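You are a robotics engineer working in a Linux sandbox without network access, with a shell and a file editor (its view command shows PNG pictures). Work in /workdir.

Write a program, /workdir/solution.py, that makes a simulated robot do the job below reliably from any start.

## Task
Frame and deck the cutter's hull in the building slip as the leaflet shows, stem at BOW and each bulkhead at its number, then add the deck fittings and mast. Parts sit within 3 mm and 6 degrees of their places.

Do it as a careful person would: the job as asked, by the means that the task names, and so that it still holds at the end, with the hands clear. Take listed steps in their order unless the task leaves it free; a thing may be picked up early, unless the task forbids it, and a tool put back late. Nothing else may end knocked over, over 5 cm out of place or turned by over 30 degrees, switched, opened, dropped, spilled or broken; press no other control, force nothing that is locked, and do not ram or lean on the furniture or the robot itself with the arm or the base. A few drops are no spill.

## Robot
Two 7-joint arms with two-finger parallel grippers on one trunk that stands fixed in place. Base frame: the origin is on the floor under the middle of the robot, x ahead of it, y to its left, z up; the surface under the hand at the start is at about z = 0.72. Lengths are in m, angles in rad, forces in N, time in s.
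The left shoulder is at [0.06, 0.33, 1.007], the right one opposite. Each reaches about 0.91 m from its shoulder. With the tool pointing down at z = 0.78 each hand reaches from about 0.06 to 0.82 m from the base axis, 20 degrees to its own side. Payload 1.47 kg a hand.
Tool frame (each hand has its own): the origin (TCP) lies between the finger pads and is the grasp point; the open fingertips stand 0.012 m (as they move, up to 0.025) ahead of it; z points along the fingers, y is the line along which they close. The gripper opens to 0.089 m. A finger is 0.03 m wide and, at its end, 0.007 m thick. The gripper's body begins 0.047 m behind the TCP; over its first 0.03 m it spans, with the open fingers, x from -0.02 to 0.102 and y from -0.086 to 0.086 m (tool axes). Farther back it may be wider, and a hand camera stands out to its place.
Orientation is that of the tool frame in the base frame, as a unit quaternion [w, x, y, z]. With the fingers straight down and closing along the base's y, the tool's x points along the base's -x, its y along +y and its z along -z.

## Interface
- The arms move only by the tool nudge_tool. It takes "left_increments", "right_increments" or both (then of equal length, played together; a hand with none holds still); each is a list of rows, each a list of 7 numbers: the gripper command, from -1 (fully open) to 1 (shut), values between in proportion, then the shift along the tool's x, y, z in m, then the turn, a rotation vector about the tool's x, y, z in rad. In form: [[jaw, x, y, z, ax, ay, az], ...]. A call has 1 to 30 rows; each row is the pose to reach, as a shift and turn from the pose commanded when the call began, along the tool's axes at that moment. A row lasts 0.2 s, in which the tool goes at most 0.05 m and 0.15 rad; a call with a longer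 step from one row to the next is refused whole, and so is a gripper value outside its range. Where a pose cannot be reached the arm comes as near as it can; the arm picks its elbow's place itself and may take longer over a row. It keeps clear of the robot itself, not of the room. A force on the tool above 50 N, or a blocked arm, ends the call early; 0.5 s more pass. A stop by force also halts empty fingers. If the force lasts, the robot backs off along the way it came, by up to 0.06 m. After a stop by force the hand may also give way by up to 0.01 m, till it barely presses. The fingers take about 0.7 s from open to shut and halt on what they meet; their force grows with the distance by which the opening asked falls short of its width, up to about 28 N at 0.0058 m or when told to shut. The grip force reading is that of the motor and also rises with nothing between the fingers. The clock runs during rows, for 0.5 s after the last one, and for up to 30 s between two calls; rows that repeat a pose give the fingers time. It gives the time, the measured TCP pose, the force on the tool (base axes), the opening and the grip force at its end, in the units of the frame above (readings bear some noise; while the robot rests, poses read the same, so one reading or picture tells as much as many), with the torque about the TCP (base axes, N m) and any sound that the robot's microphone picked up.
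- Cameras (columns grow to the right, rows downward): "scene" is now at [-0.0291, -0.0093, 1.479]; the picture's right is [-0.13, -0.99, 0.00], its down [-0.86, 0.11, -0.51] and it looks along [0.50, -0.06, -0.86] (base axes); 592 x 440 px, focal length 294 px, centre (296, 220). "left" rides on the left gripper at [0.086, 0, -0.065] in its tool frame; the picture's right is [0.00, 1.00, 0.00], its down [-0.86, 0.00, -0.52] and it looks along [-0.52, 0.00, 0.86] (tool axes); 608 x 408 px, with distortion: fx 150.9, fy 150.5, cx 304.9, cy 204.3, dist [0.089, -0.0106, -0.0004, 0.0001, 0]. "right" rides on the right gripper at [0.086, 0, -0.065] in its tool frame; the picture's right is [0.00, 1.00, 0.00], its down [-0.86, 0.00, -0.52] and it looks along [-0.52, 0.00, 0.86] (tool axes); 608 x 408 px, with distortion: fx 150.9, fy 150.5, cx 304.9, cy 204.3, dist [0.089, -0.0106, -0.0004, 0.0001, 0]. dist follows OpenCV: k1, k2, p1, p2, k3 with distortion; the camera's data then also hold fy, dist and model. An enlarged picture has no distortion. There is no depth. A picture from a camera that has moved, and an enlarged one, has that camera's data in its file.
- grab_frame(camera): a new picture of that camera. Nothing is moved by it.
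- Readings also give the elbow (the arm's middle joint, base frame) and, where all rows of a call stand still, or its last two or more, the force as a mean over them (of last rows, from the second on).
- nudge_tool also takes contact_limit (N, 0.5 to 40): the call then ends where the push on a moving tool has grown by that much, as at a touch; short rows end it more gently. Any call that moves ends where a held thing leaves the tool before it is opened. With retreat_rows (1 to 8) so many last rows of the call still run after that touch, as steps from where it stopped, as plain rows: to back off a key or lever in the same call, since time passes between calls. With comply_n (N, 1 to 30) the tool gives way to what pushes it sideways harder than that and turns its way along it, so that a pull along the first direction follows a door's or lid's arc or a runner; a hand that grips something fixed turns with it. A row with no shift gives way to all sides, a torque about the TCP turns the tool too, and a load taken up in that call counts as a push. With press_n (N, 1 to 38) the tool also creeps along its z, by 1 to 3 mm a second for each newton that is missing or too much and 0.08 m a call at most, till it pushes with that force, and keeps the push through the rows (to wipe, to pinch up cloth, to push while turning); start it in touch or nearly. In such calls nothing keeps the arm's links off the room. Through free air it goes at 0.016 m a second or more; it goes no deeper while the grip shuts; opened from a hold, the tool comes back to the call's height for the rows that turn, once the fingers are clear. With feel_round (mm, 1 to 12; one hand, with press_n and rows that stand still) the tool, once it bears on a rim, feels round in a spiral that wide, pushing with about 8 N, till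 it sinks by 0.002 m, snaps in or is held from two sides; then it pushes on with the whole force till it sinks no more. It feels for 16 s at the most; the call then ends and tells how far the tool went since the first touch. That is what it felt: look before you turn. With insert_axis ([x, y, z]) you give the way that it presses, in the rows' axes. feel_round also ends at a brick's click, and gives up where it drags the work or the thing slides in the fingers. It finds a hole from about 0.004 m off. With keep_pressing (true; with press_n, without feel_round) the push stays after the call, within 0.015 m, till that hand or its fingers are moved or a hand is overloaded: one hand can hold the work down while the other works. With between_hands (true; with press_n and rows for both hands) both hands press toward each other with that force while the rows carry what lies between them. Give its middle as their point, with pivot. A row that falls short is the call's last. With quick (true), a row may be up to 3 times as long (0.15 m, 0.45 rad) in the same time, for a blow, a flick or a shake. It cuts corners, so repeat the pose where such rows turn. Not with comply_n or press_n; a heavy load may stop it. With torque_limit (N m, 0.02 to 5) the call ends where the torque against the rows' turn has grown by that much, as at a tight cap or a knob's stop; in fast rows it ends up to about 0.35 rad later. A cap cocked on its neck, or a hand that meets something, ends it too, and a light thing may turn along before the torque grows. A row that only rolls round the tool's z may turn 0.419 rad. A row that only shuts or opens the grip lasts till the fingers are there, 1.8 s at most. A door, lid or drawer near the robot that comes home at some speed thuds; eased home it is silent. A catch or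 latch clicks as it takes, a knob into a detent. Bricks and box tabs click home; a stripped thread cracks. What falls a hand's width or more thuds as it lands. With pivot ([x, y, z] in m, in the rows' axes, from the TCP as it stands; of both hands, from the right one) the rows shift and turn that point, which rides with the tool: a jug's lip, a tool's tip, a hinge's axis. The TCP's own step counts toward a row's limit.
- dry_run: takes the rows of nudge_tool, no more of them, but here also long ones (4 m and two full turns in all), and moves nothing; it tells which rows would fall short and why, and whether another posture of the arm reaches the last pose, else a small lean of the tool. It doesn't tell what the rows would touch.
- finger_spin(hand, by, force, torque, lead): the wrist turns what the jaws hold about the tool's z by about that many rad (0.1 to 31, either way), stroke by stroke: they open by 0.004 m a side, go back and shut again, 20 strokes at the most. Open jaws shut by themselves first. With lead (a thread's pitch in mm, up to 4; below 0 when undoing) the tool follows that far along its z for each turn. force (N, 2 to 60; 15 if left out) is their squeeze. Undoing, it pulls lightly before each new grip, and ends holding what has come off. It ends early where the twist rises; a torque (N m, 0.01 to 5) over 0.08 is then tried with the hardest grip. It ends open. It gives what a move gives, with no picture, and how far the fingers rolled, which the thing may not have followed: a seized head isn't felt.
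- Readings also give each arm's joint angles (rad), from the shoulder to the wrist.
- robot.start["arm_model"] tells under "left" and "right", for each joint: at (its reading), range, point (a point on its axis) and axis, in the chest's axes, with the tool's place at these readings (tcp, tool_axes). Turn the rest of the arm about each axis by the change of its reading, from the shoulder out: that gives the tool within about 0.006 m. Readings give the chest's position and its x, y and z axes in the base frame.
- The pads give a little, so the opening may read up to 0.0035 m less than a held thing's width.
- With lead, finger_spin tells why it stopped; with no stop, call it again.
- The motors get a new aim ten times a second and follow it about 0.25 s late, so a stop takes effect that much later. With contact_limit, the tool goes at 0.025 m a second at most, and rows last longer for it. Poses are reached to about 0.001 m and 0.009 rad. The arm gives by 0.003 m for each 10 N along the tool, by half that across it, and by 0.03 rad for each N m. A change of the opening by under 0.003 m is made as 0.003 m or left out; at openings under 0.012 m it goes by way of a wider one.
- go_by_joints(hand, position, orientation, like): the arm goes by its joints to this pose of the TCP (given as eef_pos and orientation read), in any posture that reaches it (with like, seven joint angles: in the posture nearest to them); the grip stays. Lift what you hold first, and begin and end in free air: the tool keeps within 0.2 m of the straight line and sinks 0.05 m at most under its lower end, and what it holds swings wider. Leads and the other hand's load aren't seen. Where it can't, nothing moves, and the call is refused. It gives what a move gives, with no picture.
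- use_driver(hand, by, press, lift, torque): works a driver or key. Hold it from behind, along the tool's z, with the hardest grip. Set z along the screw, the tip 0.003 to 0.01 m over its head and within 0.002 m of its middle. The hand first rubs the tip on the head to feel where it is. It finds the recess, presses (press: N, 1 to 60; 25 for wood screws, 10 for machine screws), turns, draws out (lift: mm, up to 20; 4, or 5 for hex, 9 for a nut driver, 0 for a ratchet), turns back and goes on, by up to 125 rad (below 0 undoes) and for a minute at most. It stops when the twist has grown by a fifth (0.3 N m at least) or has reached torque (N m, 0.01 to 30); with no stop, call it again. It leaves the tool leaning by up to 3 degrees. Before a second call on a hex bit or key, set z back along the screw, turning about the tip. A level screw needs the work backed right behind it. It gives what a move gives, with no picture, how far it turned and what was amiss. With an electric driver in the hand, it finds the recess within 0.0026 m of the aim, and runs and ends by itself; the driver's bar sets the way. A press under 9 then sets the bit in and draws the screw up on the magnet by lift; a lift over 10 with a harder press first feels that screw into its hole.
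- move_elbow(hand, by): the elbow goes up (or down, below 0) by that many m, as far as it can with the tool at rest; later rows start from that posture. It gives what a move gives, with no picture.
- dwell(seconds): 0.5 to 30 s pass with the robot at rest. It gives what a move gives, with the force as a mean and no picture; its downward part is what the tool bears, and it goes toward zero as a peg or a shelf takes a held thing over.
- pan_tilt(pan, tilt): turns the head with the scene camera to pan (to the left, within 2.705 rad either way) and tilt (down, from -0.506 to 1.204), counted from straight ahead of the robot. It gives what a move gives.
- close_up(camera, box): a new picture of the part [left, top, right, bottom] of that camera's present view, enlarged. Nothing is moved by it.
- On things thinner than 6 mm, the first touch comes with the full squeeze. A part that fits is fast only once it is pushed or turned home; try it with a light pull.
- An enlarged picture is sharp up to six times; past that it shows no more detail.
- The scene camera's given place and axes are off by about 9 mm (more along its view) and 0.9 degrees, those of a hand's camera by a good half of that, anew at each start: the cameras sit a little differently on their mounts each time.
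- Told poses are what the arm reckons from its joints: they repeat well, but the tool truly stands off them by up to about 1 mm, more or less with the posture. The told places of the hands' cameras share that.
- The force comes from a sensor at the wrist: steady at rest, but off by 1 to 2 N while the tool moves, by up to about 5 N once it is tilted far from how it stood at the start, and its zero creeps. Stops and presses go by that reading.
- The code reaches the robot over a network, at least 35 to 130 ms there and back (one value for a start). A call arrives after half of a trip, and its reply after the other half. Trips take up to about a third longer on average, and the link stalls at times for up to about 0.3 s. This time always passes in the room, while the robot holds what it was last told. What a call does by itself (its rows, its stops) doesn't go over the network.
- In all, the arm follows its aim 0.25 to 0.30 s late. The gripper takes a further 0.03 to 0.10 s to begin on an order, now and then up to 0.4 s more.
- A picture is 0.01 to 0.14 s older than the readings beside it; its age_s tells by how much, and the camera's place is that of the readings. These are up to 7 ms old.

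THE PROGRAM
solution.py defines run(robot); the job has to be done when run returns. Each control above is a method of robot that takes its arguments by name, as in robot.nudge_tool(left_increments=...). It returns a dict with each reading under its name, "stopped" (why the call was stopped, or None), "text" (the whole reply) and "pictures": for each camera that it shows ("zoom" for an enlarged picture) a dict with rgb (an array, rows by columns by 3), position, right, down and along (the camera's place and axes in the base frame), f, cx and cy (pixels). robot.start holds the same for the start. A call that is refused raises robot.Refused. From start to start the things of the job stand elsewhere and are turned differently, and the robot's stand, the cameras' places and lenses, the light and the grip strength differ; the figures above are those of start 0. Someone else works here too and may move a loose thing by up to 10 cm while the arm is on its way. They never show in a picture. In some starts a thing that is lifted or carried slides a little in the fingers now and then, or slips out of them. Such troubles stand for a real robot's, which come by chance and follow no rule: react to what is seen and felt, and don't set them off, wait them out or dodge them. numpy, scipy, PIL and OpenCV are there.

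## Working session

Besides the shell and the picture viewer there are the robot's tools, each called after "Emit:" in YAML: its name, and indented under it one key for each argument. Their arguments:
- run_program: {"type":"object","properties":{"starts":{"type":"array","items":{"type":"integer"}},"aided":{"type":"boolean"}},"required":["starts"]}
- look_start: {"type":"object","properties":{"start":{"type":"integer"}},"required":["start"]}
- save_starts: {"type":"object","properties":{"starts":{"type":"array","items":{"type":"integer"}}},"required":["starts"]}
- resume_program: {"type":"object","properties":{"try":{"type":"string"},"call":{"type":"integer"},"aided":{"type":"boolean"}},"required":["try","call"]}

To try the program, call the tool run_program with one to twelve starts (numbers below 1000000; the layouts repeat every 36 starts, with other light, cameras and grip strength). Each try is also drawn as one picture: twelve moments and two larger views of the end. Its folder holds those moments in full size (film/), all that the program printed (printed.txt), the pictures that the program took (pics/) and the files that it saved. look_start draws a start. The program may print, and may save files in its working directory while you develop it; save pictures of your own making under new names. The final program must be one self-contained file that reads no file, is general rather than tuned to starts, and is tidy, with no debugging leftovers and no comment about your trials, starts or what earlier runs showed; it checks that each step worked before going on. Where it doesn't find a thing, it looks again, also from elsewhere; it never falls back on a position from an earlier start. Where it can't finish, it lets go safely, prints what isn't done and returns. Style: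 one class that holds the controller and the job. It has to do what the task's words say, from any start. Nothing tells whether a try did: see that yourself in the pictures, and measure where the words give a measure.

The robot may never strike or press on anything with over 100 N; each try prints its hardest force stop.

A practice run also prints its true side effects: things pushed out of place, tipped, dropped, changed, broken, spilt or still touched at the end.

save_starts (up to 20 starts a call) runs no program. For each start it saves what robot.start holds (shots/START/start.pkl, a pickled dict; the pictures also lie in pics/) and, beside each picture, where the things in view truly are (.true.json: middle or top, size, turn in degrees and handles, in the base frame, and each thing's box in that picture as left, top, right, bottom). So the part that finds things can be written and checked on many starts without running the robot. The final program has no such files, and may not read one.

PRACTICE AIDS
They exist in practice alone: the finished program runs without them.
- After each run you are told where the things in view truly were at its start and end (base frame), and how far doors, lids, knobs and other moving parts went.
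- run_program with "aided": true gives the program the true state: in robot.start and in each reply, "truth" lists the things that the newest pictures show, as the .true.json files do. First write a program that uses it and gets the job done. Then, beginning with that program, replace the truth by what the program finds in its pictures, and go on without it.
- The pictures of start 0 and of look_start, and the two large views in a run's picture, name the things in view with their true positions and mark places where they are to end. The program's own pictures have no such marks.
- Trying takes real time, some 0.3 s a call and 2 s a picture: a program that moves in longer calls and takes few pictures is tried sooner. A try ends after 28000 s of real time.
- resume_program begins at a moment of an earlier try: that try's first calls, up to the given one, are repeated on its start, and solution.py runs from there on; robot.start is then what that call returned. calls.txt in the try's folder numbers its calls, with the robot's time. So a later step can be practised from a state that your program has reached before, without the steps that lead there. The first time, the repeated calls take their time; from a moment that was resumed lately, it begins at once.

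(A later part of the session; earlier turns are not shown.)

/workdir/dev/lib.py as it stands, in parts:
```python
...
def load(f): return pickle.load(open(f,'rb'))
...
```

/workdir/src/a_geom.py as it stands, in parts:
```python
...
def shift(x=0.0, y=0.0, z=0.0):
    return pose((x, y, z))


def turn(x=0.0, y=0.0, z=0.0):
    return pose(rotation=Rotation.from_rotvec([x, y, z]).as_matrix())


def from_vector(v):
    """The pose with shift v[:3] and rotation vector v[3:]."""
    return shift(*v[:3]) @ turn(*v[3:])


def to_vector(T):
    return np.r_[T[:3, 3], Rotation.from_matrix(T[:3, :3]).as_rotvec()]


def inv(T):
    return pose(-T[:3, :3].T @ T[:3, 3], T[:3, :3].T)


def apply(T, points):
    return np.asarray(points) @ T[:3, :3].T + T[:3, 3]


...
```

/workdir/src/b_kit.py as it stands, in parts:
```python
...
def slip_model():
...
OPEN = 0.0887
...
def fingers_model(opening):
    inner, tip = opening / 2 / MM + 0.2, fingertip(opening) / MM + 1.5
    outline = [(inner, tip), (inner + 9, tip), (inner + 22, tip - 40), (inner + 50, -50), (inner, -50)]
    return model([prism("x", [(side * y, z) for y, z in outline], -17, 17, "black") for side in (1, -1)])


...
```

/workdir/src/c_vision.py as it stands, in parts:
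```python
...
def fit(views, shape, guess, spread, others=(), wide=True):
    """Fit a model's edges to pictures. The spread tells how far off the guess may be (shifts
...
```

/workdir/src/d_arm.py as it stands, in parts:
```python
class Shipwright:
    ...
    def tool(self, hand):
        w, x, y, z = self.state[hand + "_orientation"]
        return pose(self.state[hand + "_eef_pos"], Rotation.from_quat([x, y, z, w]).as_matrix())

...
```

Emit:
run_program:
  starts: [0]
  aided: true

```text
start 0: the program ran to its end; ended at 128 s after 109 calls; force stops 0; side effects: none; picture: runs/008_start0/film.png
truly, at the start (base frame, m): false keel middle [0.548, -0.105, 0.77], turned -90.0 degrees; bulkhead middle [0.388, 0.245, 0.756], turned 0.0 degrees; bulkhead middle [0.524, 0.245, 0.756], turned 0.0 degrees; bulkhead middle [0.286, 0.245, 0.756], turned 0.0 degrees; bulkhead middle [0.456, 0.245, 0.756], turned 0.0 degrees; bulkhead middle [0.558, 0.245, 0.756], turned 0.0 degrees; bulkhead middle [0.354, 0.245, 0.756], turned 0.0 degrees; bulkhead middle [0.49, 0.245, 0.756], turned 0.0 degrees; bulkhead middle [0.32, 0.245, 0.756], turned 0.0 degrees; bulkhead middle [0.422, 0.245, 0.756], turned 0.0 degrees; transom middle [0.515, 0.143, 0.756], turned -90.0 degrees; deck stringer middle [0.358, -0.032, 0.742], turned -90.0 degrees; deck stringer middle [0.32, -0.032, 0.742], turned -90.0 degrees; aft deck middle [0.307, -0.303, 0.743], turned -90.0 degrees; fore deck middle [0.462, -0.462, 0.743], turned 0.0 degrees; skylight middle [0.227, 0.038, 0.736], turned 18.0 degrees
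truly, at the end (base frame, m): false keel middle [0.548, -0.105, 0.77], turned -90.0 degrees; bulkhead middle [0.388, 0.245, 0.756], turned 0.0 degrees; bulkhead middle [0.524, 0.245, 0.756], turned 0.0 degrees; bulkhead middle [0.286, 0.245, 0.756], turned 0.0 degrees; bulkhead middle [0.456, 0.245, 0.756], turned 0.0 degrees; bulkhead middle [0.558, 0.245, 0.756], turned 0.0 degrees; bulkhead middle [0.354, 0.245, 0.756], turned 0.0 degrees; bulkhead middle [0.49, 0.245, 0.756], turned 0.0 degrees; bulkhead middle [0.32, 0.245, 0.756], turned 0.0 degrees; bulkhead middle [0.422, 0.245, 0.756], turned 0.0 degrees; transom middle [0.515, 0.143, 0.756], turned -90.0 degrees; deck stringer middle [0.358, -0.032, 0.742], turned -90.0 degrees; deck stringer middle [0.32, -0.032, 0.742], turned -90.0 degrees; aft deck middle [0.307, -0.303, 0.743], turned -90.0 degrees; fore deck middle [0.462, -0.462, 0.743], turned 0.0 degrees; skylight middle [0.227, 0.038, 0.736], turned 18.0 degrees
11] [0.10 -0.10 -0.20 | 0.00 0.11 0.11] 48.5
CL (0, 0, -0.003) [0.00 0.00 0.20 | 0.00 0.11 0.11] [0.00 0.00 -0.10 | 0.00 0.11 0.11] 50.4
CL (0, 0, -0.003) [0.30 0.30 0.20 | 0.00 -0.00 0.11] [0.50 0.20 -0.10 | 0.00 0.11 0.11] 52.2
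CL (0, 0, -0.003) [0.10 -0.10 -0.20 | 0.00 0.11 0.11] [0.10 -0.10 -0.40 | 0.00 0.11 0.11] 54.1
CL (0, 0, 0.03) [-0.30 0.10 0.20 | 0.11 0.11 0.11] [-0.30 0.10 0.40 | 0.00 0.11 0.11] 56.9
comply (0, 0, -0.02) [-0.20 0.10 0.10 | 0.00 0.11 0.11] [0.00 0.10 -0.30 | 0.00 0.11 0.11] 59.6
comply (0, 0, -0.005) [0.00 0.10 0.50 | 0.00 -0.00 0.11] [0.10 0.00 0.10 | 0.00 0.11 0.11] 62.2
comply (0, 0, 0.025) [-0.20 0.10 -0.30 | 0.00 0.11 0.11] [-0.20 0.10 -0.20 | 0.00 0.11 0.11] 64.9
right -1.57 0 [-0.70 -0.20 -0.07 | 0.04 0.21 -0.00] 0.92688847 [0.456, 0.03, 0.038, 2.274, 0.0, 0.84, 2.063]
right -1.57 0.45 [-0.56 -0.06 -0.19 | 0.02 0.11 0.07] 0.93015456 [0.585, 0.22, 0.082, 2.03, -0.393, 1.208, 2.438]
right -1.57 -0.3 [-0.39 0.04 0.71 | 0.03 0.12 -0.02] 0.9187771 [0.391, -0.028, 0.007, 2.382, 0.419, 0.714, 1.66]
right 0 0 [-0.13 -0.60 0.31 | 0.08 0.18 0.02] 0.88302034 [0.476, -0.136, 0.091, 2.461, 0.021, 0.815, 0.553]
right 0 0.45 [-0.39 -0.74 0.03 | -0.04 0.24 0.06] 0.9124115 [0.305, -0.328, 0.326, 2.765, -0.473, 0.358, 1.056]
right 1.57 0 [0.09 -0.27 -0.30 | -0.02 0.06 0.04] 0.90513766 [0.764, 0.028, -0.271, 2.274, 0.01, 0.843, -1.089]
right 1.57 0.45 [0.09 -0.08 -0.14 | -0.04 0.13 0.02] 0.93291456 [0.693, -0.038, -0.342, 2.419, 0.656, 0.703, -1.717]
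right 1.57 -0.3 [0.05 0.02 0.03 | 0.00 0.09 0.02] 0.9503931 [0.89, 0.152, -0.295, 2.115, -0.227, 1.066, -0.846]
left -1.57 0 [0.18 -1.85 0.03 | -0.05 0.14 0.01] 0.81739104 [0.225, 0.367, 0.588, 1.895, -0.244, 0.946, -0.642]
left -1.57 0.45 [-0.34 -1.64 -0.11 | 0.07 0.01 0.07] 0.87380844 [-0.129, 0.269, 0.827, 2.194, 0.325, 0.508, -1.183]
left -1.57 -0.3 [0.78 -1.79 0.46 | -0.04 0.30 -0.01] 0.83899975 [0.442, 0.534, 0.503, 1.611, -0.445, 1.328, -0.487]
left 0 0 [0.74 -1.94 -0.28 | -0.21 0.08 0.02] 0.81346387 [0.48, 0.202, 0.379, 2.072, -0.094, 0.885, 0.908]
left 0 0.45 [0.78 -2.12 -0.68 | -0.14 0.09 0.05] 0.8188258 [0.609, 0.077, 0.328, 2.307, -0.707, 0.602, 1.499]
left 1.57 0 [1.06 -0.90 0.22 | -0.10 -0.05 -0.00] 0.90915895 [0.567, 0.323, 0.213, 1.89, -0.094, 0.941, 2.393]
left 1.57 0.45 [1.46 -0.58 -0.35 | -0.21 0.18 0.06] 0.6872267 [0.74, 0.595, 0.188, 1.468, -0.372, 1.464, 2.601]
left 1.57 -0.3 [0.06 -0.99 0.73 | -0.08 -0.09 -0.04] 0.88908803 [0.361, 0.227, 0.346, 2.107, 0.258, 0.646, 2.07]
```

```bash
cd /workdir; head -27 runs/008_start0/printed.txt
```

```text
first [-0.40 -0.30 0.00 | 0.00 0.11 0.23] [-0.40 -0.10 -0.20 | 0.00 0.11 0.11]
big [-0.60 0.00 0.70 | 0.00 -0.11 0.11] [-0.50 0.00 0.30 | 0.00 0.11 0.11] [-0.50 0.00 0.30 | 0.00 0.11 0.11] [-0.50 0.00 0.30 | 0.00 0.11 0.11] [-0.50 0.00 0.30 | 0.00 0.11 0.11]
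(0, 0, -0.03) [-0.10 0.00 -0.80 | 0.00 0.11 0.11] [0.20 0.30 0.20 | 0.00 0.11 0.11]
(0, 0, -0.003) [0.30 0.20 0.40 | 0.00 0.11 0.11] [0.30 0.20 0.30 | 0.00 0.11 0.11]
(0, 0, -0.003) [0.50 0.20 -0.10 | 0.11 0.11 0.11] [0.20 0.30 0.30 | 0.00 0.11 0.11]
(0, 0, -0.003) [-0.30 -0.10 0.20 | 0.00 0.11 0.11] [-0.40 -0.30 0.20 | 0.00 0.11 0.11]
(0, 0, -0.003) [-0.20 -0.40 -0.50 | 0.11 0.11 0.11] [-0.60 -0.10 0.60 | 0.00 0.11 0.11]
(0.0005, 0, 0) [0.20 0.20 0.30 | 0.00 0.11 0.11] [0.10 0.10 0.20 | 0.00 0.11 0.11]
(0.0005, 0, 0) [-0.40 0.10 0.30 | 0.00 0.11 0.11] [-0.40 0.10 0.30 | 0.00 0.11 0.11]
(-0.0005, 0, 0) [0.10 0.10 0.30 | 0.00 0.11 0.11] [0.10 0.10 0.30 | 0.00 0.11 0.11]
(-0.0005, 0, 0) [0.60 0.10 0.30 | 0.00 0.11 0.11] [0.60 0.10 0.30 | 0.00 0.11 0.11]
(0, 0.0005, 0) [0.60 0.60 0.30 | 0.00 0.11 0.11] [0.60 0.60 0.20 | 0.00 0.11 0.11]
(0, 0.0005, 0) [-0.50 -0.20 0.40 | 0.00 0.11 0.11] [-0.40 -0.10 0.30 | 0.00 0.11 0.11]
(0, -0.0005, 0) [-0.40 -0.60 0.30 | 0.00 0.11 0.11] [-0.40 -0.60 0.30 | 0.00 0.11 0.11]
(0, -0.0005, 0) [-0.30 0.00 0.20 | 0.00 0.11 0.11] [-0.40 -0.10 0.20 | 0.00 0.11 0.11]
(0, 0, 0) [-0.40 -0.10 0.20 | 0.00 0.11 0.11] [-0.40 -0.20 0.20 | 0.00 0.11 0.11]
(0, 0, 0) [-0.40 -0.10 0.20 | 0.00 0.11 0.11] [-0.40 -0.10 0.20 | 0.00 0.11 0.11]
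(0, 0, 0.04) [-0.60 0.80 0.30 | 0.00 0.11 0.11] [-0.20 0.50 0.10 | 0.00 0.11 0.11]
CL (0, 0, -0.02) [-0.10 0.00 0.20 | 0.00 0.11 0.11] [0.00 0.00 0.00 | 0.00 0.11 0.11] 46.7
CL (0, 0, -0.003) [0.10 -0.10 0.00 | 0.00 0.11 0.11] [0.10 -0.10 -0.20 | 0.00 0.11 0.11] 48.5
CL (0, 0, -0.003) [0.00 0.00 0.20 | 0.00 0.11 0.11] [0.00 0.00 -0.10 | 0.00 0.11 0.11] 50.4
CL (0, 0, -0.003) [0.30 0.30 0.20 | 0.00 -0.00 0.11] [0.50 0.20 -0.10 | 0.00 0.11 0.11] 52.2
CL (0, 0, -0.003) [0.10 -0.10 -0.20 | 0.00 0.11 0.11] [0.10 -0.10 -0.40 | 0.00 0.11 0.11] 54.1
CL (0, 0, 0.03) [-0.30 0.10 0.20 | 0.11 0.11 0.11] [-0.30 0.10 0.40 | 0.00 0.11 0.11] 56.9
comply (0, 0, -0.02) [-0.20 0.10 0.10 | 0.00 0.11 0.11] [0.00 0.10 -0.30 | 0.00 0.11 0.11] 59.6
comply (0, 0, -0.005) [0.00 0.10 0.50 | 0.00 -0.00 0.11] [0.10 0.00 0.10 | 0.00 0.11 0.11] 62.2
comply (0, 0, 0.025) [-0.20 0.10 -0.30 | 0.00 0.11 0.11] [-0.20 0.10 -0.20 | 0.00 0.11 0.11] 64.9
```

```bash
cd /workdir; cat >> src/c_vision.py <<'E'


def solve_mount(views, poses):
    """How a hand's camera sits off its told place, from the poses at which its views show one
    resting thing. Gives that correction, the thing's pose and the worst miss (m)."""
    seen = [inv(view.camera) @ T for view, T in zip(views, poses)]
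    anchors = [shift(*apply(inv(T), view.tool[:3, 3])[:2]) for view, T in zip(views, poses)]

    def misses(x):
        rows = [to_vector(inv(poses[0] @ from_vector(x[6:]) @ anchor) @ view.told @ from_vector(x[:6]) @ T @ anchor)
                for view, T, anchor in zip(views, seen, anchors)]
        return np.array(rows)

    def costs(x):
        return np.r_[(misses(x) / ([0.0004] * 3 + [0.0015] * 3)).ravel(), x[:3] / 0.01, x[3:6] / 0.015]

    x = least_squares(costs, np.zeros(12), loss="soft_l1", x_scale=0.001).x
    return from_vector(x[:6]), poses[0] @ from_vector(x[6:]), np.linalg.norm(misses(x)[:, :3], axis=1).max()
E
cat > dev/lib2.py <<'E'
exec(open('/workdir/dev/lib.py').read()); exec(open('/workdir/src/b_kit.py').read())
def vs(T):
    v = to_vector(T); return '[%.2f %.2f %.2f | %.2f %.2f %.2f]' % (*(v[:3] * 1000), *np.degrees(v[3:]))
def LV(f,X=None):
    d=load(f); v=SimpleNamespace(**d); v.image=cv2.GaussianBlur(np.log(v.rgb.astype(np.float32) + 25), (0, 0), 0.7)
    v.fingers=[(fingers_model(d.get('width',OPEN)),v.tool)] if 'tool' in d else []
    if X is not None: v.camera=v.told@X
    return v
E
cat > dev/t3.py <<'E'
exec(open('/workdir/dev/lib2.py').read())
S=shift(.4501,-.0916,.745)@turn(z=-np.pi/2); slip=slip_model()
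for h in('right','left'):
    V=[LV(f'runs/008_start0/{h}{i}.pkl') for i in range(8)]; S1=S
    for it in range(2):
        t=time.time(); F=[fit([v],slip,S1,[.002,.002,.002,.01,.01,.01]) for v in V]
        X,S1,worst=solve_mount(V,[f.pose for f in F]); print(h,vs(X),vs(inv(S)@S1),worst,[round(f.share,2) for f in F],time.time()-t)
        if it==1:
            for v,f in zip(V,F): print('    ',vs(inv(S1)@v.told@X@inv(v.camera)@f.pose))
        for v in V: v.camera=v.told@X
    for sub in([0,3,5],[0,1,3,5,6],[0,1,2,5],[1,2,6,7]):
        X2,S2,w=solve_mount([V[i] for i in sub],[fit([V[i]],slip,S1,[.002,.002,.002,.01,.01,.01]).pose for i in sub]); print(sub,vs(X2),vs(inv(S)@S2))
    print(to_vector(X)*1000)
E
python3 dev/t3.py
```

```text
right [-0.66 -0.97 12.60 | 0.16 0.08 0.33] [-0.24 -0.17 -0.16 | 0.01 0.13 0.10] 0.0006407774770921387 [0.93, 0.93, 0.92, 0.88, 0.91, 0.91, 0.93, 0.95] 0.5223767757415771
right [-0.72 -0.98 12.60 | 0.16 0.10 0.32] [-0.23 -0.18 -0.16 | 0.01 0.13 0.11] 0.0006340515189132627 [0.93, 0.93, 0.92, 0.88, 0.91, 0.91, 0.94, 0.95] 0.4764902591705322
     [-0.09 -0.09 -0.18 | 0.01 0.09 -0.02]
     [0.13 -0.00 -0.09 | -0.04 -0.03 0.02]
     [0.14 0.22 0.57 | 0.01 -0.02 -0.02]
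     [0.04 -0.08 0.25 | 0.12 -0.00 -0.00]
     [-0.08 -0.15 0.11 | -0.05 0.02 0.02]
     [-0.04 -0.13 -0.34 | 0.00 -0.05 0.02]
     [-0.06 0.17 -0.01 | -0.02 0.03 -0.04]
     [-0.03 0.09 -0.06 | 0.02 -0.01 0.02]
[0, 3, 5] [-0.92 5.05 2.80 | 0.19 0.18 0.19] [-0.30 -0.32 11.17 | 0.05 0.14 0.27]
[0, 1, 3, 5, 6] [-0.78 -0.85 12.27 | 0.15 0.11 0.32] [-0.25 -0.20 0.08 | 0.02 0.13 0.11]
[0, 1, 2, 5] [-0.59 -0.83 12.48 | 0.18 0.08 0.37] [-0.21 -0.19 -0.12 | 0.02 0.11 0.07]
[1, 2, 6, 7] [-0.73 -1.00 12.57 | 0.14 0.10 0.33] [-0.19 -0.06 -0.07 | 0.01 0.12 0.11]
[-0.7213 -0.9789 12.5961  2.7957  1.7859  5.6565]
left [4.02 -2.09 -1.35 | 0.61 0.02 -0.53] [0.55 -1.18 -1.63 | -0.13 0.04 0.17] 0.0006642037622680377 [0.81, 0.87, 0.85, 0.81, 0.83, 0.91, 0.67, 0.9] 0.7039260864257812
left [4.10 -2.04 -1.39 | 0.62 0.00 -0.49] [0.59 -1.24 -1.60 | -0.14 0.04 0.13] 0.0006768743868179113 [0.82, 0.87, 0.85, 0.81, 0.82, 0.92, 0.67, 0.89] 0.6143763065338135
     [0.02 -0.13 -0.06 | -0.02 0.02 0.01]
     [0.19 -0.08 0.09 | 0.16 -0.14 0.02]
     [0.20 0.06 0.47 | 0.01 0.19 0.01]
     [-0.30 -0.20 -0.20 | -0.16 -0.03 0.02]
     [-0.10 0.29 -0.34 | -0.02 -0.07 -0.00]
     [0.07 0.01 -0.00 | 0.01 0.01 -0.02]
     [0.09 0.31 -1.03 | -0.05 0.80 0.01]
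     [-0.24 -0.17 0.45 | 0.04 -0.04 -0.04]
[0, 3, 5] [4.67 -1.79 -1.59 | 0.66 -0.21 -0.18] [0.62 -1.67 -1.40 | -0.18 0.05 -0.25]
[0, 1, 3, 5, 6] [3.83 -2.11 -1.71 | 0.58 0.06 -0.57] [0.59 -1.18 -1.35 | -0.15 0.04 0.22]
[0, 1, 2, 5] [3.77 -2.05 -1.43 | 0.62 0.09 -0.60] [0.71 -1.14 -1.48 | -0.11 0.06 0.26]
[1, 2, 6, 7] [3.72 -2.79 -1.73 | 0.41 0.09 -0.56] [0.82 -1.13 -1.45 | -0.11 0.26 0.22]
[ 4.0966 -2.0355 -1.3863 10.8157  0.0481 -8.6244]
```

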